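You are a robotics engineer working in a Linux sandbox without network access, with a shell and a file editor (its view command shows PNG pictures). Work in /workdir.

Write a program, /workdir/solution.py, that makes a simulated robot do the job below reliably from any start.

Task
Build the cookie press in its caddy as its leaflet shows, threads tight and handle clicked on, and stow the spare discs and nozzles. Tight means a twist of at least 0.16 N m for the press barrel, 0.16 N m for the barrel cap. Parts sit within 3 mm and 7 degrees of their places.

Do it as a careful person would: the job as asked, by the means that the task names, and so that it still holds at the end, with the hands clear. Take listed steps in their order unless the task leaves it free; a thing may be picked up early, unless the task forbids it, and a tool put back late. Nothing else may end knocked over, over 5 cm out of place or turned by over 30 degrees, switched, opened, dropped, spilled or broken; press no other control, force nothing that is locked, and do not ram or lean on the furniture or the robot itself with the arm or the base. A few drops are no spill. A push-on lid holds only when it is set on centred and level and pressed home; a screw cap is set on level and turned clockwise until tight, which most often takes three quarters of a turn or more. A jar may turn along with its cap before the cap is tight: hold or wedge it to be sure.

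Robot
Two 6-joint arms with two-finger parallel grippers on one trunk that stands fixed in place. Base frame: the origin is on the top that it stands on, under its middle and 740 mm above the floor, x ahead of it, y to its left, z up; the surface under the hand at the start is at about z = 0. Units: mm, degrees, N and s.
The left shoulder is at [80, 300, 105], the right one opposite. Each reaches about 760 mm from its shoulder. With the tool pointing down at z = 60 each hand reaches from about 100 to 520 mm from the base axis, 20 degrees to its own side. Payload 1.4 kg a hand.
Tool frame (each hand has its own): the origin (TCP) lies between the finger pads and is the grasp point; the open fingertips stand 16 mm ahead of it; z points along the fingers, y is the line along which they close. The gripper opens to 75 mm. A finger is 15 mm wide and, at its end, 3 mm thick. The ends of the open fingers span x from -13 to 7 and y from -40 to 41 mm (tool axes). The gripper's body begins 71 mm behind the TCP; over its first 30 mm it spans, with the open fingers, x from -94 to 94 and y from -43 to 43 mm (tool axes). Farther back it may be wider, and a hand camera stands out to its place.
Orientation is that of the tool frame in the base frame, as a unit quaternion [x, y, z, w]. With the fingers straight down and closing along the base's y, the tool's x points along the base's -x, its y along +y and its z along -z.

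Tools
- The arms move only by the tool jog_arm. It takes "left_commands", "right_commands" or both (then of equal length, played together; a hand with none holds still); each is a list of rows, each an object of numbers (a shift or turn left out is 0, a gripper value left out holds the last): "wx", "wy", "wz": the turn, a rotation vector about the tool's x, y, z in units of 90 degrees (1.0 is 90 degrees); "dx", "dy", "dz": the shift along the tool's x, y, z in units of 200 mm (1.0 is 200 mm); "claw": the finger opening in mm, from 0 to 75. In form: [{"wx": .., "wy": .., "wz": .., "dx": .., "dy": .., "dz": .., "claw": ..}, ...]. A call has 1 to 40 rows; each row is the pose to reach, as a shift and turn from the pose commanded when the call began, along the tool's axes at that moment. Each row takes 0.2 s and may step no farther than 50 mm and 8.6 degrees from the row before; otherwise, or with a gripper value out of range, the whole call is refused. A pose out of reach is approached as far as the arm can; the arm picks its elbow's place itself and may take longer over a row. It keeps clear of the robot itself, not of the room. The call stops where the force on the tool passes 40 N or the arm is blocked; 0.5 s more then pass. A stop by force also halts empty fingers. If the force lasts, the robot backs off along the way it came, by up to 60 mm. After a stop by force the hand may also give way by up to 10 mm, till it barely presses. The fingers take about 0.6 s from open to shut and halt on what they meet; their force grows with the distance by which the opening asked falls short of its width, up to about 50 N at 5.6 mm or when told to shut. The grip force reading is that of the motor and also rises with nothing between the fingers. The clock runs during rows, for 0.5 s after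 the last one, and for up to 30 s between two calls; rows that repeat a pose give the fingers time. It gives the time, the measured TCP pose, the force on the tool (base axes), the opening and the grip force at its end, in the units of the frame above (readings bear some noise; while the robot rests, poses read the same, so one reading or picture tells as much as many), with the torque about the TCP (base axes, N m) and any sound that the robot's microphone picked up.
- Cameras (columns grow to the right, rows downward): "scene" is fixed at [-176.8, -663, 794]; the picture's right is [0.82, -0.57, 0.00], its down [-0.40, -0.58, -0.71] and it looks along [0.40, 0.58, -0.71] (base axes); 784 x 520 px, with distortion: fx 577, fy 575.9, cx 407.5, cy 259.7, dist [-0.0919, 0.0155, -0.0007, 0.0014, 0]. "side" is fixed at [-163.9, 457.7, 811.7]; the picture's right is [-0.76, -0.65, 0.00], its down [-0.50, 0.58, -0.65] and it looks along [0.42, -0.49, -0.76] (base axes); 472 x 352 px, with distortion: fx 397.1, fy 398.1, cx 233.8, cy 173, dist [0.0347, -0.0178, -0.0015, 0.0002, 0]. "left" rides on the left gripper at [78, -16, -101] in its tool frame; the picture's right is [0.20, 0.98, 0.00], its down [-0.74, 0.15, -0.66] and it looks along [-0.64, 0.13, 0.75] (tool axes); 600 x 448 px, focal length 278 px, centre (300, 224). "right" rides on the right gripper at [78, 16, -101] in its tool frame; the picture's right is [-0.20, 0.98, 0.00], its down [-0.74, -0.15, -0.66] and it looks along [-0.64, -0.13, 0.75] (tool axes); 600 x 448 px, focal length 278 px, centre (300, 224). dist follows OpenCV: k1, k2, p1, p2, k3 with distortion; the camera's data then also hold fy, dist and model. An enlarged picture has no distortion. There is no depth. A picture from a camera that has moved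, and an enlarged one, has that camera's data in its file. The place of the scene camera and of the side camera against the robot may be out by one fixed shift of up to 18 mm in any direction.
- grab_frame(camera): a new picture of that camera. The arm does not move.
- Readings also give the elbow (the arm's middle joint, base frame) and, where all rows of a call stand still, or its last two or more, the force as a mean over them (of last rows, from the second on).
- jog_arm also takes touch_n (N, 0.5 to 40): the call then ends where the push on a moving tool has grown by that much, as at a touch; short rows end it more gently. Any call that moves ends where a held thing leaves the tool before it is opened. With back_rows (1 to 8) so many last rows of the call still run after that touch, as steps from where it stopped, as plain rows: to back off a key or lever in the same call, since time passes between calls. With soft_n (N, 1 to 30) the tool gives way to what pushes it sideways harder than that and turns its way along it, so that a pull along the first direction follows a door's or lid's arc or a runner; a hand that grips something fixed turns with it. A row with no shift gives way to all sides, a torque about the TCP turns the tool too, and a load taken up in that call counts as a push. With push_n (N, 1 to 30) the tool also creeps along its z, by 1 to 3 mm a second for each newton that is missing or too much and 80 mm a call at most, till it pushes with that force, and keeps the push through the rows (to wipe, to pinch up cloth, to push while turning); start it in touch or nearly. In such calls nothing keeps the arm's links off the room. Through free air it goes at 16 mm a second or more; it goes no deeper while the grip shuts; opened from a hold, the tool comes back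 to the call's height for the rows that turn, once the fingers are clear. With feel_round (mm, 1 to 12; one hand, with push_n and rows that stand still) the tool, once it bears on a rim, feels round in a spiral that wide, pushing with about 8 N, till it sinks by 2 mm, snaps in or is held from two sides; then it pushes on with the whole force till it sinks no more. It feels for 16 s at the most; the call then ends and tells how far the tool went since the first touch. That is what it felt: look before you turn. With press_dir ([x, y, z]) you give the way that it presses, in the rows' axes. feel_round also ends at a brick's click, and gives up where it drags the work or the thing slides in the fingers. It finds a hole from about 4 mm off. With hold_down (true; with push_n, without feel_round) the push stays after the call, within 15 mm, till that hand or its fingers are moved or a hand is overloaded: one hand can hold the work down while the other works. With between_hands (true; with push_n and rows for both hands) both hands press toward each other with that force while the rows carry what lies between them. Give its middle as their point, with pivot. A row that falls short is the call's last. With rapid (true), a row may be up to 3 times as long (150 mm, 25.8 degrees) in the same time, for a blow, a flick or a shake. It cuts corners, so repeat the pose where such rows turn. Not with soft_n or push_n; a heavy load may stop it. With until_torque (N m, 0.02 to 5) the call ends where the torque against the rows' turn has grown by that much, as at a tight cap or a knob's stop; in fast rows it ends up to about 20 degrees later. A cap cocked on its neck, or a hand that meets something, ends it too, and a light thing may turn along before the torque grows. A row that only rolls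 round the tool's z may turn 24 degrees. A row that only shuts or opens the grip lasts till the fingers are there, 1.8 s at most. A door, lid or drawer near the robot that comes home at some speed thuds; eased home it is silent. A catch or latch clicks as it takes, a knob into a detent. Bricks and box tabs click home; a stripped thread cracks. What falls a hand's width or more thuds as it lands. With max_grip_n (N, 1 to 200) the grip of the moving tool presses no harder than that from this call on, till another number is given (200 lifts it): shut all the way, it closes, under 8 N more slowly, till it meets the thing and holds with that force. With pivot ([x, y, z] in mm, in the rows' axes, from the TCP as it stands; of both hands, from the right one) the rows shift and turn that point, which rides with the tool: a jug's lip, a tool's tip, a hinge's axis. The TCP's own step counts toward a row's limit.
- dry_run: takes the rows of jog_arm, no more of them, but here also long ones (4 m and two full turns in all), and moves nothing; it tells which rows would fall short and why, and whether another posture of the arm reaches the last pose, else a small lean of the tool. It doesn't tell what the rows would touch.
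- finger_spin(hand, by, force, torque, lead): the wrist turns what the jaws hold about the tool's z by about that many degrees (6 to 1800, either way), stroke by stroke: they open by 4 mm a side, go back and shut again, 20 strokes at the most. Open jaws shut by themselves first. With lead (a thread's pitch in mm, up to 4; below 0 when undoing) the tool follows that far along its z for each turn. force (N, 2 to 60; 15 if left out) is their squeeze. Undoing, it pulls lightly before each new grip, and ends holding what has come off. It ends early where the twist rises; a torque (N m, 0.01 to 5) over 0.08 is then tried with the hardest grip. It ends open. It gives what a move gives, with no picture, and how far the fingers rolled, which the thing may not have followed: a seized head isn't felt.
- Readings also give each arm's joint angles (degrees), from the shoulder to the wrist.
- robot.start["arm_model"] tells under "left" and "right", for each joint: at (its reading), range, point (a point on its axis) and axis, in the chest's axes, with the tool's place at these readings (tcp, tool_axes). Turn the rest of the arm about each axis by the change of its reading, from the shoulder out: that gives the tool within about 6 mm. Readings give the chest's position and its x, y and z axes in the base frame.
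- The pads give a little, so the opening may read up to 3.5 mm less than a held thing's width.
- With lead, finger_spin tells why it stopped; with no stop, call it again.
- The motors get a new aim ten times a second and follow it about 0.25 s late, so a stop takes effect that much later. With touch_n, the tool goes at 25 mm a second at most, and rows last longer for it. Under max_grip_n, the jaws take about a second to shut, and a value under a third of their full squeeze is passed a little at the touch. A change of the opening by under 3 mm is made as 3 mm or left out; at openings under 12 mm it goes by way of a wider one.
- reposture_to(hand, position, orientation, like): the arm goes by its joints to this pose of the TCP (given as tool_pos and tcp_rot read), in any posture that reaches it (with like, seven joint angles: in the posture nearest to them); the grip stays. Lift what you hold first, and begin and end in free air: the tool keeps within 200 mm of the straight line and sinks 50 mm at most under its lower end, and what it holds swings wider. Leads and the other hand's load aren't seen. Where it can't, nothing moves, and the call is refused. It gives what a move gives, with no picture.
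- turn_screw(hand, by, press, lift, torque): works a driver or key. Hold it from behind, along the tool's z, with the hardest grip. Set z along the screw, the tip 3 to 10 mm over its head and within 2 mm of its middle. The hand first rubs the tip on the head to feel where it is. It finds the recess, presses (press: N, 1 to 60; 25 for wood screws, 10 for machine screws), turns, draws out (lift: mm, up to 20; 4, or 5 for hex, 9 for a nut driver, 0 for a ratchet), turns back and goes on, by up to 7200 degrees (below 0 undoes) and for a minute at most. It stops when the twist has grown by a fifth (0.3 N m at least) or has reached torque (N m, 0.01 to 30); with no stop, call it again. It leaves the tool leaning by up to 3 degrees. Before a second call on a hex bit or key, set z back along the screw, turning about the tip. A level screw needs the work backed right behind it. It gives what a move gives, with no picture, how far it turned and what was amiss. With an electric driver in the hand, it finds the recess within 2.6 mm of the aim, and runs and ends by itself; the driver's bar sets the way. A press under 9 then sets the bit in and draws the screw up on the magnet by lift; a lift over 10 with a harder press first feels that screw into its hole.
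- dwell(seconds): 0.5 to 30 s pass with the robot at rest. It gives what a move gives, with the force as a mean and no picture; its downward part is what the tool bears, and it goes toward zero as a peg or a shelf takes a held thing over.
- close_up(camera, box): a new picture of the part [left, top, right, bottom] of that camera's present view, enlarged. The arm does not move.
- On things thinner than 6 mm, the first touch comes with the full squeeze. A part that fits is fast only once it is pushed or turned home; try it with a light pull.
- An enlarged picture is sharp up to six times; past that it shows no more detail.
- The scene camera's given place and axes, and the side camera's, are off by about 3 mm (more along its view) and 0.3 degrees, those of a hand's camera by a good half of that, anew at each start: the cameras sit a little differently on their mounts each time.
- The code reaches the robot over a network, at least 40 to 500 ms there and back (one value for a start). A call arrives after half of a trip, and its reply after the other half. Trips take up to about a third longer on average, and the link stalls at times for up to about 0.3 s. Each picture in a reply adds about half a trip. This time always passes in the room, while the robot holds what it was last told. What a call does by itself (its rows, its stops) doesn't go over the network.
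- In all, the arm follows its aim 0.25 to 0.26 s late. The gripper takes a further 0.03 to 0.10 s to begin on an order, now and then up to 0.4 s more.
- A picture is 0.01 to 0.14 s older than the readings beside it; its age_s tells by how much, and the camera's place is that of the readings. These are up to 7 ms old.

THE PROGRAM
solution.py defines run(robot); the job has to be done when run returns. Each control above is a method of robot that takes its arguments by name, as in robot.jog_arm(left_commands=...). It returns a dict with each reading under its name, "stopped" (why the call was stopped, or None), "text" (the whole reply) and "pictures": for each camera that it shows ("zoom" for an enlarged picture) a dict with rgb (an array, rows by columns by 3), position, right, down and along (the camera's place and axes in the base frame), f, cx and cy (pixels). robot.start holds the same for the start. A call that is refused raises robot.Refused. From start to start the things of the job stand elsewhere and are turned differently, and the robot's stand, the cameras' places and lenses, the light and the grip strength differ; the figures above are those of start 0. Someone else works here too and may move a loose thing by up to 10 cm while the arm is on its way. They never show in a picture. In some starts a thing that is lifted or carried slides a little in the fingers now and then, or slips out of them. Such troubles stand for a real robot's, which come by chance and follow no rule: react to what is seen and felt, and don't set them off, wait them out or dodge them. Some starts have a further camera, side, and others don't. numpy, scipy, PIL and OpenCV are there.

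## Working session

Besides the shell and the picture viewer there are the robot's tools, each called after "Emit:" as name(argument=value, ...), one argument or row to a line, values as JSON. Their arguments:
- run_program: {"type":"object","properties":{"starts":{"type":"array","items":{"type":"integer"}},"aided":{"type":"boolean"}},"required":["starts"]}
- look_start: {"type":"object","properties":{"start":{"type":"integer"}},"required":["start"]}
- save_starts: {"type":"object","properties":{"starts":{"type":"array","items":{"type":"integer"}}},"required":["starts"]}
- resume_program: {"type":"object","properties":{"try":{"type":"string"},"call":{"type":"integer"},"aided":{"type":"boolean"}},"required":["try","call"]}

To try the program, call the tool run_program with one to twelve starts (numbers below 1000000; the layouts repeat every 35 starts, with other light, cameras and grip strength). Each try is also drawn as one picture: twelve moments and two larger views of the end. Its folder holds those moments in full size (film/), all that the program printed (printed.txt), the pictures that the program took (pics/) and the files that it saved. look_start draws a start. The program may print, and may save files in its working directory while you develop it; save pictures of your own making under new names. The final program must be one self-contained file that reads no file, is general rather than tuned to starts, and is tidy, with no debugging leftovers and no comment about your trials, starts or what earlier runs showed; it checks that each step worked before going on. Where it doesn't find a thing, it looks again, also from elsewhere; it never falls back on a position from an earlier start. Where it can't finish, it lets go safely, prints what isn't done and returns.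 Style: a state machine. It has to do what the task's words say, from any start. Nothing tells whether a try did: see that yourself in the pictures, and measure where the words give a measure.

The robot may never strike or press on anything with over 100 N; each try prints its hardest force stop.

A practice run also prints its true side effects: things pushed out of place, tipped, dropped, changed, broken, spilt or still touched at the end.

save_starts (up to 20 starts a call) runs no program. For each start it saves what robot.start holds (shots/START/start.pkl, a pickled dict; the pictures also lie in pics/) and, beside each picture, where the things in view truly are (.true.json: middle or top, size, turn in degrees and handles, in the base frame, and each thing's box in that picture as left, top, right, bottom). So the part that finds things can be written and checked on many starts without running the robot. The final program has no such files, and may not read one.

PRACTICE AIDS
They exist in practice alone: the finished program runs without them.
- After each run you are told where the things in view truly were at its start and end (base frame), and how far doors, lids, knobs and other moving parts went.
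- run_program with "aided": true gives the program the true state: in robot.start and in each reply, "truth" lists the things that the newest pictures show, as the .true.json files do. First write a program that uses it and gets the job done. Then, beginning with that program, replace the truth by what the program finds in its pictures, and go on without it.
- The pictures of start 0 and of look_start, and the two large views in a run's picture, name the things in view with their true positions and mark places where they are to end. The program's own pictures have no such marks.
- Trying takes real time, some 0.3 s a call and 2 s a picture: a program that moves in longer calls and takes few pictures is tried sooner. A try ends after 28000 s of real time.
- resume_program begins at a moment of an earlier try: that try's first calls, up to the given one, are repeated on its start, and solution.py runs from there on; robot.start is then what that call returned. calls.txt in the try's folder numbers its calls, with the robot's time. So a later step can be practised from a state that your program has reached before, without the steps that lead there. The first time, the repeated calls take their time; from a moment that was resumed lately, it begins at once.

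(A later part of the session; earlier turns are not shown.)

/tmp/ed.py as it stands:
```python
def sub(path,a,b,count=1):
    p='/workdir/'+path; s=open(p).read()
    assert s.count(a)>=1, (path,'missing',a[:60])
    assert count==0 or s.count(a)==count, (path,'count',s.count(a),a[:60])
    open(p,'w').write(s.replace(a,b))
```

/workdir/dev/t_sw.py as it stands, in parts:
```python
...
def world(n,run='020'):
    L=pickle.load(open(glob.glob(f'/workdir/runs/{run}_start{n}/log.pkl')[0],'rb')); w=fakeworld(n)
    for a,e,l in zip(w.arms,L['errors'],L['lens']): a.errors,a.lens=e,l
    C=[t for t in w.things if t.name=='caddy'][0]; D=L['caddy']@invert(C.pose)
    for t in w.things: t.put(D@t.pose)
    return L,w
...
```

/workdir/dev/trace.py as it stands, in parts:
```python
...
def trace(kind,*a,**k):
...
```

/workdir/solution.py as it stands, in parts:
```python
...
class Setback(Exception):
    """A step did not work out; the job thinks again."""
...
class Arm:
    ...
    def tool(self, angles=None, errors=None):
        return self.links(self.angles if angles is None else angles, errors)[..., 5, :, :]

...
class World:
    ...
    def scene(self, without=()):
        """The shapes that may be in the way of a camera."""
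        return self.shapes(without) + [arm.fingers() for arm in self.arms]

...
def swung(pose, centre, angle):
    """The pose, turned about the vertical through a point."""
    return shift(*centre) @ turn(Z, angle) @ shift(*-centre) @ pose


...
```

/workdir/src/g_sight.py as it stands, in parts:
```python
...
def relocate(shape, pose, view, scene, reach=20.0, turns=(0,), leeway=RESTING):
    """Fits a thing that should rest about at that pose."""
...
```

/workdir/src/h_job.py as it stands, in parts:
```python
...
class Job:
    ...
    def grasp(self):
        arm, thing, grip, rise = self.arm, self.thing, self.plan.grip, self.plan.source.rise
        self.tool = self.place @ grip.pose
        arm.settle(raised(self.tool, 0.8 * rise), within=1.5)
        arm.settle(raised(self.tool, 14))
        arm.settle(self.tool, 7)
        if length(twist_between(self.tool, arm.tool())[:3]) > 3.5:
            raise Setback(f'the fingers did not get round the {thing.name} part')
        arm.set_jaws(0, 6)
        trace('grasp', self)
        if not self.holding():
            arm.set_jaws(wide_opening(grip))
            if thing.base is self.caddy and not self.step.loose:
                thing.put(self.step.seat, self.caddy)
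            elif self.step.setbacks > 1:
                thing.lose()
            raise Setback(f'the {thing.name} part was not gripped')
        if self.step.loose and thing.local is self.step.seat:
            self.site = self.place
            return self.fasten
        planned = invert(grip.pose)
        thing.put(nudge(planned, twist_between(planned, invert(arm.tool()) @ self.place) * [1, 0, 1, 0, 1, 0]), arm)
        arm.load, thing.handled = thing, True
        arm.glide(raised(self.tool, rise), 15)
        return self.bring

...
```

```bash
cd /workdir; cat src/g_sight.py src/c_shapes.py
```

```text
# ---------------------------------------------------------------- looking about

RESTING = (12, 12, 1.5, 0.5, 0.5, 10)
UNCALIBRATED = (15, 15, 15, 4, 4, 5)
PEERING = 12.0


def relocate(shape, pose, view, scene, reach=20.0, turns=(0,), leeway=RESTING):
    """Fits a thing that should rest about at that pose."""
    middle, count = carry(pose, [shape.middle])[0], 1 if shape.reach > 90 else 4
    starts = [found for angle in turns for found in slide(shape, swung(pose, middle, angle), view, scene, reach, count)]
    fits = []
    for best in peaks(np.array([score for score, _ in starts]), np.array([start[:3, 3] for _, start in starts]), 2, count):
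        start = starts[best][1]
        ray = carry(start, [shape.middle])[0] - view.eye
        if ray[Z] < -0.3 * length(ray):
            start = shift(*ray * (pose[Z, 3] - start[Z, 3]) / ray[Z]) @ start
        fits.append(align(shape, start, [view], scene, raised(start, pose[Z, 3] - start[Z, 3]), leeway))
    return max(fits, key=lambda fit: fit.match)


def slid_fit(shape, pose, pads, views, scene, leeway):
    """The best fit of a held thing that may have swung round the pads and slid between them."""
    def pinched(tried):
        return shape.distance(carry(invert(tried), [pads[:3, 3]]))[0] < 5

    def shown(tried):
        return len(outline(shape, tried, views[0], scene)[0])

    poses = [pads @ turn(Y, angle) @ invert(pads) @ pose @ shift(z=along)
             for angle, along in grid(np.arange(-84, 85, 6), np.arange(-72, 73, 12))]
    enough = 0.45 * shown(pose)
    starts = [slide(shape, tried, views[0], scene, 10)[0] for tried in poses if pinched(tried) and shown(tried) > enough]
    fits = [Fit(pose, 0.0, None)]
    for _, start in sorted(starts, key=lambda found: -found[0])[:5]:
        prior = shift(*-pads[:3, Y] * ((start - pose)[:3, 3] @ pads[:3, Y])) @ start
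        fits.append(align(shape, start, views, scene, prior, np.maximum(leeway, (8, 0, 8, 0, 8, 0)), pads[:3, :3]))
    return max(fits, key=lambda fit: fit.match * pinched(fit.pose))


def levelled(seen, rest):
    """The rest pose, moved over the table to where the thing is seen."""
    spin = (seen[:3, :3] @ rest[:3, :3].T)[:2, :2]
    pose = turn(Z, np.degrees(np.arctan2(spin[1, 0] - spin[0, 1], np.trace(spin)))) @ rest
    pose[:2, 3] = seen[:2, 3]
    return pose


def aslant(sights, axis):
    """1 for sights at 45 degrees to the axis; 0 for those along it or across it."""
    return np.abs(np.sin(2 * np.radians(angle_between(sights, axis))))


class Lookout:
    """Postures from which an arm's camera can look at the table."""

    def __init__(self, world, arm):
        self.world, self.arm, self.visited = world, arm, []
        angles = world.random.uniform([-115, -45, 45, 35, 40, -100], [115, 50, 140, 83, 140, 100], (14000, 6))
        tools = chain(arm.side, angles)[:, 5]
        self.angles = angles[(tools[:, Z, 3] > 110) & (tools[:, Z, 3] < 400) & (tools[:, Z, Z] < -0.35)]
        self.view = Overview(arm.picture, arm.lens, [(fingers_shape(PEERING), np.eye(4))], np.zeros((0, 3)), np.zeros(0))

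    def sharpness(self, points, angles=None):
        """For each posture and point: 0 if the point is out of sight, and nearer 1 the better it is seen."""
        angles = self.angles if angles is None else angles
        if len(angles) > 200:
            return np.vstack([self.sharpness(points, some) for some in np.array_split(angles, len(angles) // 150)])
        tools = self.arm.tool(angles)
        pixels = self.view.project(carry(invert(tools), points))
        sight = points - (tools @ self.arm.lens)[:, None, :3, 3]
        steep = -sight[..., Z] / length(sight)
        shown = self.view.holds(pixels, 25) & self.view.shows(pixels)
        return (shown * np.clip(2.5 * steep - 0.4, 0, 1) * np.minimum(300 / length(sight), 1)).astype(np.float32)

    def novelty(self):
        """Nearer 1 the more a posture differs from those visited lately."""
        visited = np.reshape(self.visited[-8:], (-1, 6))
        return length((self.angles[:, None] - visited) * [1, 1, 1, 1, 1, 0.5]).min(1, initial=70) / 70

    def go(self, merit):
        """Moves to the best posture that can be reached; tells whether there was one."""
        arm, world = self.arm, self.world
        merit = merit - 1e-4 * merit.max() * length((self.angles - arm.angles) * World.JOINT_LEVERS)
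        for batch in np.array_split(np.argsort(-merit), len(merit) // 200)[:15]:
            batch = batch[merit[batch] > 0]
            if not len(batch):
                break
            for best in batch[world.clearance(arm, self.angles[batch], 75, world.obstacles()) > 12][:3]:
                try:
                    world.travel(arm, self.angles[best], None if arm.load else PEERING)
                except NoWay:
                    continue
                self.visited.append(self.angles[best])
                return True
        return False

    def sights(self, points, angles):
        return unit((self.arm.tool(angles) @ self.arm.lens)[..., :3, 3] - points.mean(0))

    def faces(self, points, axis):
        """Whether the camera has a good view of the points already, aslant to the axis."""
        angles = self.arm.angles[None]
        return self.sharpness(points, angles).mean() > 0.3 and aslant(self.sights(points, angles), axis)[0] > 0.45

    def face(self, points, axes=()):
        """Moves to a new view of the points, aslant to the axes and past an arm that holds something."""
        merit, sights = self.sharpness(points).mean(1) * self.novelty(), self.sights(points, self.angles)
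        for axis in axes:
            merit *= 0.1 + aslant(sights, axis)
        for other in self.world.arms:
            if other.load and other is not self.arm:
                balls = other.body(other.links(other.angles), other.opening) - points.mean(0)
                beside = np.sqrt(np.maximum(length(balls) ** 2 - np.maximum(sights @ balls.T, 0) ** 2, 0))
                merit *= np.clip((beside - other.spheres[:, 4])[:, other.spheres[:, 4] > 10].min(1) / 25, 0.02, 1)
        return self.go(merit)


class Survey:
    """Looks over the table with the hands' cameras, to find things and to chart what else stands there."""

    PLACES = grid(np.arange(-20, 660, 35.0), np.arange(-900, 720, 35.0), [0.0])

    def __init__(self, world):
        self.world, self.views, self.stand = world, [], [(stand_shape(), np.eye(4))]
        self.lookouts = {arm: Lookout(world, arm) for arm in world.arms}

    def overview(self, arm):
        picture, pose = arm.photo()
        balls, radii = [], []
        for other in self.world.arms:
            big = (other.spheres[:, 4] > 10) & ((other.spheres[:, 0] < 5) | (other is not arm))
            balls.append(other.body(other.links(other.angles), other.opening)[big])
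            radii.append(other.spheres[big, 4] + 5)
        hand = [arm.fingers()] + [(thing.shape, thing.pose) for thing in self.world.riders(arm)]
        return Overview(picture, pose, hand, np.vstack(balls), np.concatenate(radii))

    def tour(self, places, interest, stops):
        """Goes to the lookouts that show most of the places of interest, and yields each arm and its view."""
        prospects = {arm: np.minimum(lookout.sharpness(places), 0.6) for arm, lookout in self.lookouts.items()}
        seen = np.zeros(len(places))
        for _ in range(stops):
            gains = {arm: np.maximum(prospect - seen, 0) @ interest * np.minimum(2 * self.lookouts[arm].novelty(), 1)
                     for arm, prospect in prospects.items()}
            able = (arm for arm in sorted(gains, key=lambda arm: -gains[arm].max())
                    if gains[arm].max() > 0.012 * interest.sum() and self.lookouts[arm].go(gains[arm]))
            arm = next(able, None)
            if arm is None:
                return
            view = self.overview(arm)
            yield arm, view
            sharp = self.lookouts[arm].sharpness(places, arm.angles[None])[0]
            seen = np.maximum(seen, sharp * view.shows(view.project(places)))

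    def nearness(self, points, reach, places=PLACES):
        return np.exp(-(length(places[:, None, :2] - np.array(points)[:, :2]).min(1) / reach) ** 2)

    def search(self, wanted, interest, stops, leeway=RESTING):
        for arm, view in self.tour(self.PLACES, interest, stops):
            self.views.append(view)
            for name in dict.fromkeys(thing.name for thing in wanted if not thing.known):
                self.spot(arm, view, [thing for thing in wanted if thing.name == name and not thing.known], leeway)
            view.slopes.clear()
            if all(thing.known for thing in wanted):
                return

    def spot(self, arm, view, missing, leeway):
        """Looks closely at the likeliest places for missing things of one kind."""
        world, kind, shape = self.world, missing[0].kind, self.world.whole(missing[0])
        view.explain(world.shapes() + self.stand)
        pitch = np.clip(np.median(shape.high - shape.low) / 10, 3, 10)
        table = grid(np.arange(-50, 660, pitch), np.arange(-950, 750, pitch), [0.0])
        table[:, Z] = world.ground(table)
        near_solid, candidates = grown(view.solid, 3), []
        rests = [(rest, kind.sure_match) for rest in kind.rests]
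        rests += [(fall, kind.sure_match + 0.08) for fall in kind.falls if missing[0].handled]
        for rest, enough in rests:
            middles = table + [0, 0, carry(rest, [shape.middle])[0, Z]]
            pixels = view.project(middles)
            spots = table[view.shows(pixels) & view.pick(near_solid, pixels) & (length(middles - view.eye) < 620)]
            period = 360 / len(kind.spins) if rest is kind.rests[0] else 360
            scores, poses = view.sweep(shape, rest, spots, np.arange(0, period, np.clip(800 / shape.reach, 6, 20)))
            candidates += [(scores[best], poses[best], period, enough)
                           for best in peaks(scores, spots, 0.5 * shape.reach + 15, 5)
                           if scores[best] > np.interp(shape.reach, [30, 100, 160], [0.25, 0.13, 0.06])]
        for score, guess, period, enough in sorted(candidates, key=lambda found: -found[0])[:len(missing) + len(rests)]:
            middle = carry(guess, [shape.middle])[0]
            if not missing or any(length(thing.middle - middle) < 28 for thing in world.things if thing.standing):
                continue
            close = arm.look(box_corners(shape, guess, 15 + 0.15 * shape.reach), 4)
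            fit = max((relocate(shape, swung(guess, middle, angle), close, world.scene(), 10 + 0.1 * shape.reach,
                                (-5, 0, 5) if period > 15 else (0,), leeway) for angle in np.arange(0, period, 180)), key=lambda fit: fit.match)
            trace('spot', missing[0], close, shape, fit, score=score)
            if fit.match > enough:
                missing.pop().put(levelled(fit.pose, guess))

    def chart(self, near=(), stops=0):
        """Brings the furniture up to date, and looks again at what is in doubt near some points."""
        world = self.world
        for view in self.views:
            view.explain(world.shapes() + self.stand)
            world.furniture.carve(view)
        self.views = []
        world.furniture.build([(thing.shape, thing.pose) for thing in world.things if thing.standing])
        if stops:
            doubts = world.furniture.doubts()
            doubts = doubts[np.argsort(-self.nearness(near, 110, doubts))[:2400:3]]
            self.views = [view for _, view in self.tour(doubts, self.nearness(near, 110, doubts), stops)]
            self.chart()


class Calibration:
    """A Kalman filter over both arms' errors and the caddy's place, fed with views of the caddy."""

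    def __init__(self, arms, caddy):
        self.arms, self.caddy = arms, caddy
        self.spread = np.diag(np.r_[ERROR_SPREAD, ERROR_SPREAD, 20, 20, 5] ** 2)

    def forget_caddy(self):
        self.spread[-3:] = self.spread[:, -3:] = 0
        self.spread[-3:, -3:] = np.diag([60, 60, 20]) ** 2

    def update(self, arm, view, fit):
        in_camera = invert(view.pose) @ fit.pose
        size = len(ERROR_GUESS)
        first = size * self.arms.index(arm)
        used = np.r_[first:first + size, -3:0]

        def caddy_pose(step):
            return nudge(self.caddy.pose, np.r_[step[-3:-1], 0, 0, 0, step[-1]])

        def miss(step):
            return twist_between(caddy_pose(step), arm.tool(errors=arm.errors + step[first:first + size]) @ arm.lens @ in_camera)

        step = np.zeros(len(self.spread))
        for _ in range(2):
            now, slopes = miss(step), np.zeros((6, len(step)))
            slopes[:, used] = np.transpose([(miss(step + 0.01 * way) - now) * 100 for way in np.eye(len(step))[used]])
            by_joints = slopes[:, first:first + 6] * [0.1, 0.04, 0.04, 0.08, 0.1, 0.1]
            noise = 4 * fit.spread + by_joints @ by_joints.T + np.diag([0.3, 0.3, 0.3, 0.05, 0.05, 0.05]) ** 2
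            weight = invert(slopes @ self.spread @ slopes.T + noise)
            surprise = slopes @ step - now
            gain = self.spread @ slopes.T @ weight
            step = gain @ surprise
        if surprise @ weight @ surprise > 40:
            return False
        self.spread = self.spread - gain @ slopes @ self.spread
        self.caddy.put(caddy_pose(step))
        for other, change in zip(self.arms, step[:-3].reshape(2, -1)):
            other.errors = other.errors + change
        return True


# ---------------------------------------------------------------- the parts

SLOTS = {'green': (-118, 24), 'blue': (-64, 24), 'yellow': (-118, -20), 'purple': (-64, -20)}
PEGS = [(x, y) for x in (66, 114) for y in (24, -22)]
HOLDERS = {'green': (30, 50), 'blue': (-30, 5), 'yellow': (30, 5), 'purple': (-30, 50)}
PEDESTAL = (0, -45)
DRAINER_PLACES = {'red': shift(*PEDESTAL, 18), **{paint: shift(*at, 26) @ turn(X, 90) for paint, at in HOLDERS.items()}}
DECK = 14.0


def plate(shape, half_x, half_y, top, rounding, paint):
    inner = rectangle(half_x - rounding, half_y - rounding, top - rounding)
    for start, end in zip(inner, np.roll(inner, 1, 0)):
        shape.cone(start, end, (rounding, rounding), 8.0)
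    lips = [rectangle(half_x - rounding + c, half_y - rounding + c, top - rounding + s)
            for c, s, _ in polygon(rounding, 0, 16)[:5]]
    shape.solid(np.vstack(lips + [rectangle(half_x, half_y, 1)]), paint)
    shape.block(0, top, half=(half_x, half_y))


def socket(shape, at, outer, inner, bottom, top, chamfer, paint):
    rim, foot = rectangle(*outer, top, *at), rectangle(*outer, bottom, *at)
    throat = rectangle(*inner, top - chamfer, *at)
    for loop in (rim, foot, throat):
        shape.loop(loop)
    for start, end in zip(rim, foot):
        shape.line(start, end)
    mouth = rectangle(inner[0] + chamfer, inner[1] + chamfer, top, *at)
    shape.walls([rim, foot, throat, mouth, rectangle(*inner, bottom, *at)], paint)
    shape.block(bottom, top, half=outer, at=at)


def caddy_shape():
    shape = Shape()
    plate(shape, 150, 50, DECK, 3, 'teal')
    for paint, at in SLOTS.items():
        socket(shape, at, (23.3, 5.45), (20.15, 2.35), DECK, 28, 1.5, paint)
    pocket = [hexagon(31.1, 23), hexagon(31.1, DECK), hexagon(26.4, 21), hexagon(26.4, DECK)]
    for loop in pocket:
        shape.loop(loop, 5.0)
    shape.walls(pocket + [hexagon(28.4, 23)], 'teal')
    shape.block(DECK, 23, 35)
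    for x, y in PEGS:
        shape.lathe([(7.4, DECK), (7.4, 26), (5.4, 28)], 'teal', (0, 1), x, y)
        shape.block(DECK, 28, 7.4, at=(x, y))
    return shape


def drainer_shape():
    shape = Shape()
    plate(shape, 62, 75, 6, 2, 'slate')
    for at in HOLDERS.values():
        socket(shape, at, (23.5, 5.5), (21.5, 3.5), 6, 21.5, 0.1, 'slate')
    shape.block(6, 16, 14, at=PEDESTAL)
    return shape


def disc_shape(paint):
    """The red disc is seen lying flat, where the bevel of its rim takes a little off its outline."""
    shape, bevel = Shape(), 0.3 if paint == 'red' else 0.0
    shape.lathe([(20 - bevel, bevel - 2), (20 - bevel, 2 - bevel)], paint)
    shape.block(-2, 2, 20)
    return shape


def nozzle_shape():
    shape = Shape()
    shape.lathe([(11, 0), (11, 16), (3.5, 40)], 'grey', (0, 2))
    shape.circle(2.55, 40)
    for bottom, top, radius in ((0, 20, 11), (20, 30, 8.5), (30, 40, 5.5)):
        shape.block(bottom, top, radius)
    return shape


def ring_shape():
    shape = Shape()
    foot, shoulder = hexagon(26, 0), hexagon(26, 19)
    for loop in (foot, shoulder):
        shape.loop(loop, 4.0)
    for start, end in zip(foot, shoulder):
        shape.line(start, end, 4.0)
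    shape.solid(np.vstack([foot, shoulder]), 'black')
    shape.lathe([(23.5, 19), (23.5, 28)], 'black')
    shape.block(0, 19, 28)
    shape.block(19, 28, 23.5)
    return shape


def barrel_shape():
    shape = Shape()
    shape.lathe([(27.5, 0), (27.5, 14)], 'steel')
    shape.lathe([(21.5, 14), (21.5, 125)], 'steel')
    shape.circle(18.5, 125)
    shape.block(0, 14, 27.5)
    shape.block(14, 125, 21.5)
    return shape


def plunger_shape():
    shape = Shape()
    shape.lathe([(17, 0), (17, 8)], 'white')
    shape.lathe([(4.95, 8), (4.95, 158.5), (3.45, 160)], 'steel')
    shape.block(0, 8, 17)
    shape.block(8, 160, 5)
    return shape


def cap_shape():
    shape = Shape()
    shape.lathe([(26.5, 0), (26.5, 18)], 'black')
    shape.block(0, 18, 26.5)
    return shape


def handle_shape():
    shape = Shape()
    shape.lathe([(9.8, 0), (9.8, 16)], 'red', (0,))
    shape.lathe([(18, 16)] + [(14.5 + c, 23.5 + s) for c, s, _ in polygon(3.5, 0, 12)[:4]], 'red', (0, 1, 2, 3))
    shape.block(0, 16, 9.8)
    shape.block(16, 27, 18)
    return shape


def stand_shape():
    """The plates under the arms and the foot of the mast between them."""
    shape = Shape()
    for y in (300, -300):
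        shape.solid(np.vstack([rectangle(42, 106, z, 60, y) for z in (0, 4)]), 'slate')
    shape.solid(np.vstack([polygon(52, 0, 12), polygon(52, 90, 12), polygon(32, 400, 12) - [105, 0, 0]]), 'slate')
    return shape


def fingers_shape(opening):
    shape = Shape()
    sections = ((16, -6.5, 0, 1.8), (-8.6, -24.2, 0, 5.8), (-48.9, -61.5, 2.6, 21.6))
    for side in (1, -1):
        loops = [np.array([[7, inner, z], [7, outer, z], [back, outer, z], [back, inner, z]]) * [1, side, 1]
                 + [0, side * opening / 2, 0] for z, back, inner, outer in sections]
        shape.loop(loops[0], 1.5)
        for near, far, step in zip(loops, loops[1:], (2.0, 6.0)):
            shape.solid(np.vstack([near, far]), 'black')
            for start, end in zip(near, far):
                shape.line(start, end, step)
    shape.solid(np.vstack([rectangle(50, 25 + opening / 2, z, -43) for z in (-56, -100)]), 'black')
    return shape
```

```bash
cd /workdir; cat src/b_vision.py
```

```text
# ---------------------------------------------------------------- pictures and edge fitting

PAINTS = {
    'table': (180, 180, 180), 'teal': (68, 152, 155), 'green': (42, 125, 50), 'blue': (38, 85, 205),
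    'yellow': (222, 190, 42), 'purple': (120, 55, 190), 'red': (190, 30, 32), 'black': (45, 45, 50),
    'slate': (125, 132, 145), 'grey': (140, 140, 140), 'white': (230, 230, 230), 'steel': (150, 150, 150),
}
PAINT_NAMES = list(PAINTS)
PAINT_RGB = np.array(list(PAINTS.values()), float)
GLOSSY = np.isin(PAINT_NAMES, ('grey', 'white', 'steel'))

Fit = namedtuple('Fit', 'pose match spread')


def tones(rgb):
    """Two hue channels and one of brightness, none of which depends on the exposure."""
    red, green, blue = np.moveaxis(rgb, -1, 0)
    total = red + green + blue + 30
    return np.stack([(red - green) / total, 0.58 * (2 * blue - red - green) / total,
                     0.25 * np.log(total)], -1).astype(np.float32)


class View:
    """A picture and the true pose of its camera."""

    def __init__(self, picture, pose):
        self.pose, self.eye = pose, pose[:3, 3]
        self.rgb = cv2.GaussianBlur(picture['rgb'].astype(np.float32), (0, 0), 0.7)
        self.tones = tones(self.rgb)
        self.size = np.array(self.rgb.shape[1::-1])
        self.focal = np.array([picture['f'], picture.get('fy', picture['f'])])
        self.centre = np.array([picture['cx'], picture['cy']]) - 0.5
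        self.distortion = np.array(picture.get('dist', np.zeros(5)), float)
        self.slopes = {}

    def move(self, by):
        self.pose = by @ self.pose
        self.eye = self.pose[:3, 3]

    def project(self, points):
        local = (points - self.eye) @ self.pose[:3, :3]
        flat = np.clip(local[..., :2] / np.maximum(local[..., 2:], 1e-3), -1.5, 1.5)
        if self.distortion.any():
            k1, k2, p1, p2, k3 = self.distortion
            x, y, r2 = flat[..., 0], flat[..., 1], (flat * flat).sum(-1)
            gain = np.maximum(1 + r2 * (k1 + r2 * (k2 + r2 * k3)), 0.7)
            flat = np.stack([x * gain + 2 * p1 * x * y + p2 * (r2 + 2 * x * x),
                             y * gain + 2 * p2 * x * y + p1 * (r2 + 2 * y * y)], -1)
        return flat * self.focal + self.centre

    def trace(self, pose, points, tangents):
        """Where the points of an edge lie in the picture, and the edge's normals there."""
        pixels = self.project(carry(pose, points))
        return pixels, unit(self.project(carry(pose, points + 0.1 * tangents)) - pixels) @ [[0, 1], [-1, 0]]

    def rays(self, pixels):
        flat = ((np.asarray(pixels, float) - self.centre) / self.focal).reshape(-1, 1, 2)
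        flat = cv2.undistortPoints(flat, np.eye(3), self.distortion)[:, 0]
        return unit(np.c_[flat, np.ones(len(flat))] @ self.pose[:3, :3].T)

    def at_height(self, pixels, height):
        rays = self.rays(pixels)
        return self.eye + rays * ((height - self.eye[2]) / np.minimum(rays[:, 2:], -0.02))

    def holds(self, pixels, border=3):
        return ((pixels > border) & (pixels < self.size - 1 - border)).all(-1)

    def scale(self, point):
        """Pixels to the millimetre at that point."""
        return self.focal[0] / max((point - self.eye) @ self.pose[:3, 2], 30)

    def pick(self, image, pixels):
        spot = np.clip(pixels.round().astype(int), 0, self.size - 1)
        return image[spot[..., 1], spot[..., 0]]

    def slope(self, blur):
        if blur not in self.slopes:
            soft = cv2.GaussianBlur(self.tones, (0, 0), blur)
            slope = np.dstack([cv2.Sobel(soft, -1, 1, 0), cv2.Sobel(soft, -1, 0, 1)]) * (blur / 8)
            slope /= length(slope)[..., None] + 0.006
            slope[[0, -1]] = slope[:, [0, -1]] = 0
            self.slopes[blur] = slope
        return self.slopes[blur]


def peaks(scores, places, apart, count):
    """The indices of the best scores whose places lie apart."""
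    left, found = np.argsort(-scores), []
    while len(left) and len(found) < count:
        found.append(left[0])
        left = left[length(places[left] - places[left[0]]) > apart]
    return found


def share(values, counted):
    return ((values * counted).sum(-1) + 0.5) / (counted.sum(-1) + 1)


def grown(mask, reach):
    return ndimage.distance_transform_edt(~mask) <= reach if mask.any() else mask


def closed(mask, reach):
    return ndimage.binary_fill_holes(~grown(~grown(mask, reach), reach))


class Shape:
    """Edges to look for, convex solids that hide them and blocks for the arms to keep off."""

    def __init__(self):
        self.points, self.tangents, self.cones, self.solids, self.blocks = [], [], [], [], []
        self.corners = np.zeros((0, 3))

    def line(self, start, end, step=6.0):
        count = max(int(length(end - start) / step), 1)
        self.points.append(start + (end - start) * np.linspace(0, 1, count + 2)[1:-1, None])
        self.tangents.append(np.tile(unit(end - start), (count, 1)))

    def loop(self, corners, step=6.0):
        for start, end in zip(corners, np.roll(corners, 1, 0)):
            self.line(start, end, step)

    def circle(self, radius, z, x=0.0, y=0.0):
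        points = polygon(radius, z, int(10 + 1.2 * radius))
        self.points.append(points + [x, y, 0])
        self.tangents.append(np.cross([0, 0, 1], points) / radius)

    def cone(self, start, end, radii, step=4.0):
        """A round body, whose outline depends on where it is seen from."""
        start, end = np.array(start, float), np.array(end, float)
        self.cones.append((start, end, radii, max(int(length(end - start) / step), 2)))

    def solid(self, corners, paint):
        middle = corners.mean(0)
        faces = np.unique(ConvexHull(corners).equations.round(4), axis=0)
        self.solids.append((faces, middle, length(corners - middle).max(), PAINT_NAMES.index(paint)))
        self.enclose(corners)

    def enclose(self, corners):
        self.corners = np.vstack([self.corners, corners])
        self.low, self.high = self.corners.min(0), self.corners.max(0)
        self.middle, self.reach = (self.low + self.high) / 2, length(self.high - self.low) / 2

    def block(self, bottom, top, radius=0.0, half=(0.0, 0.0), at=(0.0, 0.0)):
        self.blocks.append((*at, (bottom + top) / 2, *half, (top - bottom) / 2, radius))

    def lathe(self, profile, paint, rims=None, x=0.0, y=0.0):
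        """A convex turned body from its (radius, z) pairs."""
        for radius, z in profile if rims is None else [profile[i] for i in rims]:
            self.circle(radius, z, x, y)
        for (r0, z0), (r1, z1) in zip(profile, profile[1:]):
            self.cone((x, y, z0), (x, y, z1), (r0, r1))
        self.solid(np.vstack([polygon(r, z, 28) + [x, y, 0] for r, z in profile]), paint)

    def walls(self, loops, paint):
        """A closed wall whose cross section runs through the corners of the loops."""
        for i in range(len(loops[0])):
            self.solid(np.vstack([loop[[i - 1, i]] for loop in loops]), paint)

    def include(self, other, pose):
        self.points += [carry(pose, points) for points in other.points]
        self.tangents += [tangents @ pose[:3, :3].T for tangents in other.tangents]
        self.cones += [(*carry(pose, [start, end]), radii, count) for start, end, radii, count in other.cones]
        self.solids += [(faces @ invert(pose), carry(pose, [middle])[0], radius, paint)
                        for faces, middle, radius, paint in other.solids]
        self.enclose(carry(pose, other.corners))

    def edges(self, eye):
        points, tangents = list(self.points), list(self.tangents)
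        for start, end, (r0, r1), count in self.cones:
            axis = unit(end - start)
            along = (eye - start) @ axis
            out = eye - start - along * axis
            cosine = (r0 + (r1 - r0) * along / length(end - start)) / max(length(out), 1e-9)
            for side in (1, -1) if abs(cosine) < 1 else ():
                spoke = cosine * unit(out) + side * np.sqrt(1 - cosine ** 2) * np.cross(axis, unit(out))
                a, b = start + r0 * spoke, end + r1 * spoke
                points.append(a + (b - a) * np.linspace(0, 1, count + 2)[1:-1, None])
                tangents.append(np.tile(unit(b - a), (count, 1)))
        return np.vstack(points), np.vstack(tangents)

    def distance(self, points):
        """Signed distance of points (in the shape's frame) from its blocks."""
        blocks = np.array(self.blocks)
        off = np.abs(points[..., None, :] - blocks[:, :3]) - blocks[:, 3:6]
        across = length(np.maximum(off[..., :2], 0)) + np.minimum(off[..., :2].max(-1), 0) - blocks[:, 6]
        outside = np.hypot(np.maximum(across, 0), np.maximum(off[..., 2], 0))
        return (outside + np.minimum(np.maximum(across, off[..., 2]), 0)).min(-1)


def polygon(radius, z, count, phase=0.0):
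    angles = np.radians(phase + np.arange(count) * 360 / count)
    return np.c_[radius * np.cos(angles), radius * np.sin(angles), np.full(count, z)]


def hexagon(apothem, z):
    return polygon(apothem / np.cos(np.pi / 6), z, 6, 30)


def rectangle(half_x, half_y, z, x=0.0, y=0.0):
    return np.array([[-1, -1, 0], [1, -1, 0], [1, 1, 0], [-1, 1, 0]]) * [half_x, half_y, 0] + [x, y, float(z)]


def cast(scene, eye, rays):
    """How far unit rays go in a scene of (shape, pose), and the paint and light where they end."""
    far, paint, light = np.full(len(rays), np.inf), np.zeros(len(rays), int), np.ones(len(rays))
    for shape, pose in scene:
        origin, local = (eye - pose[:3, 3]) @ pose[:3, :3], rays @ pose[:3, :3]
        to_middle = shape.middle - origin
        if not (to_middle @ to_middle - (local @ to_middle) ** 2 < shape.reach ** 2).any():
            continue
        for faces, middle, radius, coat in shape.solids:
            to_middle = middle - origin
            near = np.flatnonzero(to_middle @ to_middle - (local @ to_middle) ** 2 < radius ** 2)
            if not len(near):
                continue
            slant = local[near] @ faces[:, :3].T
            depth = -(faces[:, :3] @ origin + faces[:, 3]) / np.where(np.abs(slant) < 1e-9, 1e-9, slant)
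            inward = np.where(slant <= -1e-9, depth, -1e9)
            enter, leave = inward.max(1), np.where(slant > -1e-9, depth, 1e9).min(1)
            hit = (enter > 0) & (enter < leave) & (enter < far[near])
            upward = faces[inward[hit].argmax(1), :3] @ pose[2, :3]
            near = near[hit]
            far[near], paint[near], light[near] = enter[hit], coat, 0.5 + 0.5 * np.clip(upward, 0, 1)
    return far, paint, light


def outline(shape, pose, view, scene, border=3):
    """The shape's edge points that the view should show, with their tangents and the changes of tone across them."""
    points, tangents = shape.edges((view.eye - pose[:3, 3]) @ pose[:3, :3])
    framed = view.holds(view.project(carry(pose, points)), border)
    points, tangents = points[framed], tangents[framed]
    sights = carry(pose, points) - view.eye
    rays, depth = unit(sights), length(sights)
    step = np.maximum(1.2 / view.focal[0], 0.3 / depth)
    aside = step[:, None] * unit(np.cross(rays, tangents @ pose[:3, :3].T))
    far, paint, light = cast([(shape, pose)] + scene, view.eye, unit(np.vstack([rays - aside, rays + aside])))
    before, after = tones(PAINT_RGB[paint] * light[:, None]).reshape(2, -1, 3)
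    glossy = GLOSSY[paint].reshape(2, -1).any(0)
    shown = far.reshape(2, -1).max(0) > depth * (1 - 2 * step) - 1.5
    shown &= glossy | (length(after - before) > 0.05)
    return points[shown], tangents[shown], np.where(glossy[:, None], 0, unit(after - before))[shown]


def thinned(edges, count):
    some = np.unique(np.linspace(0, len(edges[0]) - 1, count).astype(int))
    return [column[some] for column in edges]


def edge_scores(view, blur, pixels, normals, change):
    """How well the picture's slopes agree with edges at these pixels."""
    slope = view.pick(view.slope(blur), pixels)
    across = slope[..., :3] * normals[..., :1] + slope[..., 3:] * normals[..., 1:]
    along = slope[..., 3:] * normals[..., :1] - slope[..., :3] * normals[..., 1:]
    fitting = np.where(change.any(-1), np.maximum((across * change).sum(-1), 0) ** 2, (across ** 2).sum(-1))
    return fitting - 0.5 * (along ** 2).sum(-1)


def nearest_edges(view, pixels, normals, change, width):
    """For each point the way along its normal to a fitting crisp edge, and how sure that edge is."""
    span = int(np.ceil(2.5 * width))
    across = pixels[:, None] + np.arange(-span - 5, span + 6)[:, None] * normals[:, None]
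    along = (normals @ [[0, 1], [-1, 0]])[:, None]
    rgb, tone = (np.mean([cv2.remap(image, (across + k * along).astype(np.float32), None, cv2.INTER_LINEAR,
                                    borderMode=cv2.BORDER_REPLICATE) for k in (-1.5, 0, 1.5)], 0)
                 for image in (view.rgb, view.tones))
    steep = length(rgb[:, 2:] - rgb[:, :-2]) / 2
    left, mid, right = steep[:, 3:-5], steep[:, 4:-4], steep[:, 5:-3]
    crisp = np.maximum(mid - np.minimum(steep[:, :-8], steep[:, 8:]), 0)
    peak = np.clip(0.5 * (left - right) / np.minimum(left - 2 * mid + right, -1e-6), -1, 1)
    offsets = np.arange(-span, span + 1) + peak
    agree = np.clip((unit(tone[:, 7:-3] - tone[:, 3:-7]) * change[:, None]).sum(-1), 0, 1) ** 3
    weight = ((mid >= left) & (mid > right)) * np.where(change.any(1)[:, None], agree, 1)
    weight = weight * crisp ** 2 / (crisp ** 2 + 30) * np.exp(-0.5 * (offsets / width) ** 2)
    total = weight.sum(1) + 1e-9
    return (weight * offsets).sum(1) / total, total / (total + 0.15)


def slide(shape, pose, view, scene, reach, count=1):
    """Slides the shape across the view to where its edges fit best; gives pairs of score and pose."""
    edges = outline(shape, pose, view, scene)
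    if len(edges[0]) < 10:
        return [(-1.0, pose)]
    points, tangents, change = thinned(edges, 140)
    pixels, normals = view.trace(pose, points, tangents)
    scale = view.scale(carry(pose, points).mean(0))
    step = max(1.5, reach * scale / 16)
    steps = np.arange(-16, 17) * step
    moves = grid(steps, steps)
    moves = moves[length(moves) <= reach * scale + 1]
    scores = edge_scores(view, round(1.4 * step) / 2, pixels + moves[:, None], normals, change).mean(1)
    return [(scores[best], shift(*view.pose[:3, :2] @ moves[best] / scale) @ pose)
            for best in peaks(scores, moves, 2.5 * step, count)]


def align(shape, start, views, scene, prior, leeway, axes=np.eye(3), widths=(7, 5, 3.5, 2.5, 1.7, 1.2, 1.0)):
    """Draws the shape onto its edges; leeway is how far the prior pose may be out, along and about the axes."""
    to_axes = np.kron(np.eye(2), axes.T) / np.asarray(leeway, float)[:, None]
    stiffness, pose = to_axes.T @ to_axes, start
    for width in widths:
        outlines = [(view, outline(shape, pose, view, scene)) for view in views]
        outlines = [(view, edges) for view, edges in outlines if len(edges[0])]
        if sum(len(edges[0]) for _, edges in outlines) < 12:
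            return Fit(start, 0.0, invert(stiffness))
        for _ in range(3):
            normal, pull, sureness = stiffness, stiffness @ twist_between(pose, prior), []
            for view, (points, tangents, change) in outlines:
                places = carry(pose, points)
                pixels, normals = view.trace(pose, points, tangents)
                offsets, sure = nearest_edges(view, pixels, normals, change, width)
                by_shift = np.stack([((view.project(places + 0.1 * way) - pixels) * normals).sum(1) * 10
                                     for way in np.eye(3)], 1)
                slopes = np.c_[by_shift, np.radians(np.cross(places - pose[:3, 3], by_shift))]
                weight = sure / (0.5 * width + 1.0) ** 2
                normal = normal + slopes.T @ (slopes * weight[:, None])
                pull = pull + slopes.T @ (weight * offsets)
                sureness.append(sure)
            pose = nudge(pose, np.linalg.solve(normal, pull))
    return Fit(pose, np.concatenate(sureness).mean(), invert(normal))


class Overview(View):
    """A wide view of the table, sorted into what the robot hides, what is bare and what stands out."""

    def __init__(self, picture, pose, hand, balls, radii):
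        super().__init__(picture, pose)
        lattice = grid(*(np.arange(1.5, size, 4) for size in self.size[::-1]))[:, ::-1]
        self.lattice_rays = self.rays(lattice)
        along = self.lattice_rays @ (balls - self.eye).T
        on_arms = ((along > 0) & (length(balls - self.eye) ** 2 - along ** 2 < radii ** 2)).any(1)
        self.clear = ~grown(self.covered(hand) | self.spread(on_arms), 7)
        soft = cv2.GaussianBlur(self.tones, (0, 0), 0.8)
        steep = length(np.dstack([cv2.Sobel(soft, -1, 1, 0), cv2.Sobel(soft, -1, 0, 1)])) / 8
        ground = self.at_height(lattice, 0)
        plain = self.pick(self.clear & (steep < 0.004), lattice) & (np.abs(ground[:, X] - 315) < 365)
        off = soft - np.median(self.pick(soft, lattice)[plain if plain.any() else slice(None)], 0)
        self.hues = off[..., :2]
        self.busy = self.clear & ((steep > 0.011) | (length(self.hues) > 0.07) | (off[..., 2] < -0.2))
        self.explain([])

    def spread(self, marks):
        marks = marks.reshape(-1, len(np.arange(1.5, self.size[0], 4))).astype(np.uint8)
        return cv2.resize(marks, tuple(self.size), interpolation=cv2.INTER_NEAREST) > 0

    def covered(self, scene):
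        return self.spread(np.isfinite(cast(scene, self.eye, self.lattice_rays)[0]))

    def explain(self, scene):
        """Sets the known shapes apart from the strange ones."""
        self.known = grown(self.covered(scene), 6)
        self.strange = self.busy & ~self.known
        self.solid = closed(self.strange, 7) & ~self.known & self.clear

    def shows(self, pixels):
        return self.holds(pixels) & self.pick(self.clear, pixels)

    def sweep(self, shape, rest, spots, turns):
        """Tries the resting shape at each spot; gives the best score there and the pose that has it."""
        centred = shift(*-carry(rest, [shape.middle])[0, :2]) @ rest
        away = spots - self.eye
        scores, poses = np.zeros(len(spots)), np.zeros((len(spots), 4, 4))
        bands = (9 * np.arctan2(length(away[:, :2]), self.eye[Z])).astype(int)
        for band in np.unique(bands):
            members = np.flatnonzero(bands == band)
            places = shift(*spots[members].T) @ turn(Z, heading(away[members]))
            typical = length(self.project(spots[members]) - self.centre).argmin()
            blur = np.clip(round(0.1 * shape.reach * self.scale(spots[members[typical]])) / 2, 1, 4)
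            for angle in turns:
                tried = places @ (turn(Z, angle) @ centred)
                score = self.rate(shape, tried, typical, blur)
                better = score > scores[members]
                scores[members[better]], poses[members[better]] = score[better], tried[better]
        return scores, poses

    def rate(self, shape, poses, typical, blur):
        """Scores poses that look much like the typical one, by their edges and by what lies inside and outside."""
        edges = outline(shape, poses[typical], self, [], -1e6)
        if len(edges[0]) < 10:
            return np.zeros(len(poses))
        points, tangents, change = thinned(edges, 44)
        pixels, normals = self.trace(poses, points, tangents)
        shown = self.shows(pixels) & ~self.pick(self.known, pixels)
        sharp = (edge_scores(self, blur, pixels, normals, change) * shown).sum(1) / np.maximum(shown.sum(1), 1)
        gap = 5 + 11 * self.scale(poses[typical, :3, 3])
        around = np.concatenate([pixels - gap * normals, pixels + gap * normals], 1)
        apart = length(around[typical, :, None] - pixels[typical]).min(1) > 0.9 * gap
        around = around[:, apart & np.isinf(cast([(shape, poses[typical])], self.eye, self.rays(around[typical]))[0])]
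        within = pixels + np.resize([0.1, 0.3, 0.6], len(points))[:, None] * (pixels.mean(1, keepdims=True) - pixels)
        hues = tones(PAINT_RGB[cast([(shape, poses[typical])], self.eye, self.rays(within[typical]))[1]])[:, :2]
        alike = np.exp(-(length(self.pick(self.hues, within) - hues) / (0.12 + 0.7 * length(hues))) ** 2)
        return ((sharp + 0.2) * np.minimum(shown.mean(1) / 0.8, 1) * share(alike, shown)
                * share(self.pick(self.solid, within), shown) ** 2
                * share(~self.pick(self.solid, around), self.shows(around)) ** 3)
```

```bash
cd /workdir; cat /tmp/ed.py; cp -r src /tmp/src_047; python - <<'E'
exec(open('/tmp/ed.py').read())
sub('src/h_job.py',"arm.tool())[:3]) > 3.5:\n            raise Setback(f'the fingers did not","arm.tool())[:3]) > 3.5 + min(thing.setbacks, 2):\n            raise Setback(f'the fingers did not")
sub('src/g_sight.py',"""        for score, guess, period, enough in sorted(candidates, key=lambda found: -found[0])[:len(missing) + len(rests)]:
""","""        for _, guess, period, enough in sorted(candidates, key=lambda found: -found[0])[:len(missing) + len(rests)]:
""")
sub('src/g_sight.py',"""            fit = max((relocate(shape, swung(guess, middle, angle), close, world.scene(), 10 + 0.1 * shape.reach,
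                                (-5, 0, 5) if period > 15 else (0,), leeway) for angle in np.arange(0, period, 180)), key=lambda fit: fit.match)
            trace('spot', missing[0], close, shape, fit, score=score)
""","""            fits = [relocate(shape, swung(guess, middle, angle), close, world.scene(), 10 + 0.1 * shape.reach,
                             (-5, 0, 5) if period > 15 else (0,), leeway) for angle in np.arange(0, period, 180)]
            fit = max(fits, key=lambda fit: fit.match)
            trace('spot', missing[0], close, shape, fit, score=_)
""")
E
cat > dev/final.sh <<'E'
#!/bin/bash
# final.sh -> clean solution.py
cd /workdir; cat src/*.py | grep -v -E '^\s*trace\(' > solution.py
python -m py_compile solution.py && grep -n 'trace(' solution.py; wc -l solution.py
E
chmod +x dev/final.sh; dev/final.sh; awk 'length>125' solution.py | wc -l; python -m pyflakes solution.py 2>&1 | head; dev/mk.sh ck.py trace.py
```

```text
def sub(path,a,b,count=1):
    p='/workdir/'+path; s=open(p).read()
    assert s.count(a)>=1, (path,'missing',a[:60])
    assert count==0 or s.count(a)==count, (path,'count',s.count(a),a[:60])
    open(p,'w').write(s.replace(a,b))
140:    def trace(self, pose, points, tangents):
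374:    pixels, normals = view.trace(pose, points, tangents)
398:                pixels, normals = view.trace(pose, points, tangents)
470:        pixels, normals = self.trace(poses, points, tangents)
1431:    pose = turn(Z, np.degrees(np.arctan2(spin[1, 0] - spin[0, 1], np.trace(spin)))) @ rest
2265 solution.py
5
python3.13: No module named pyflakes
```

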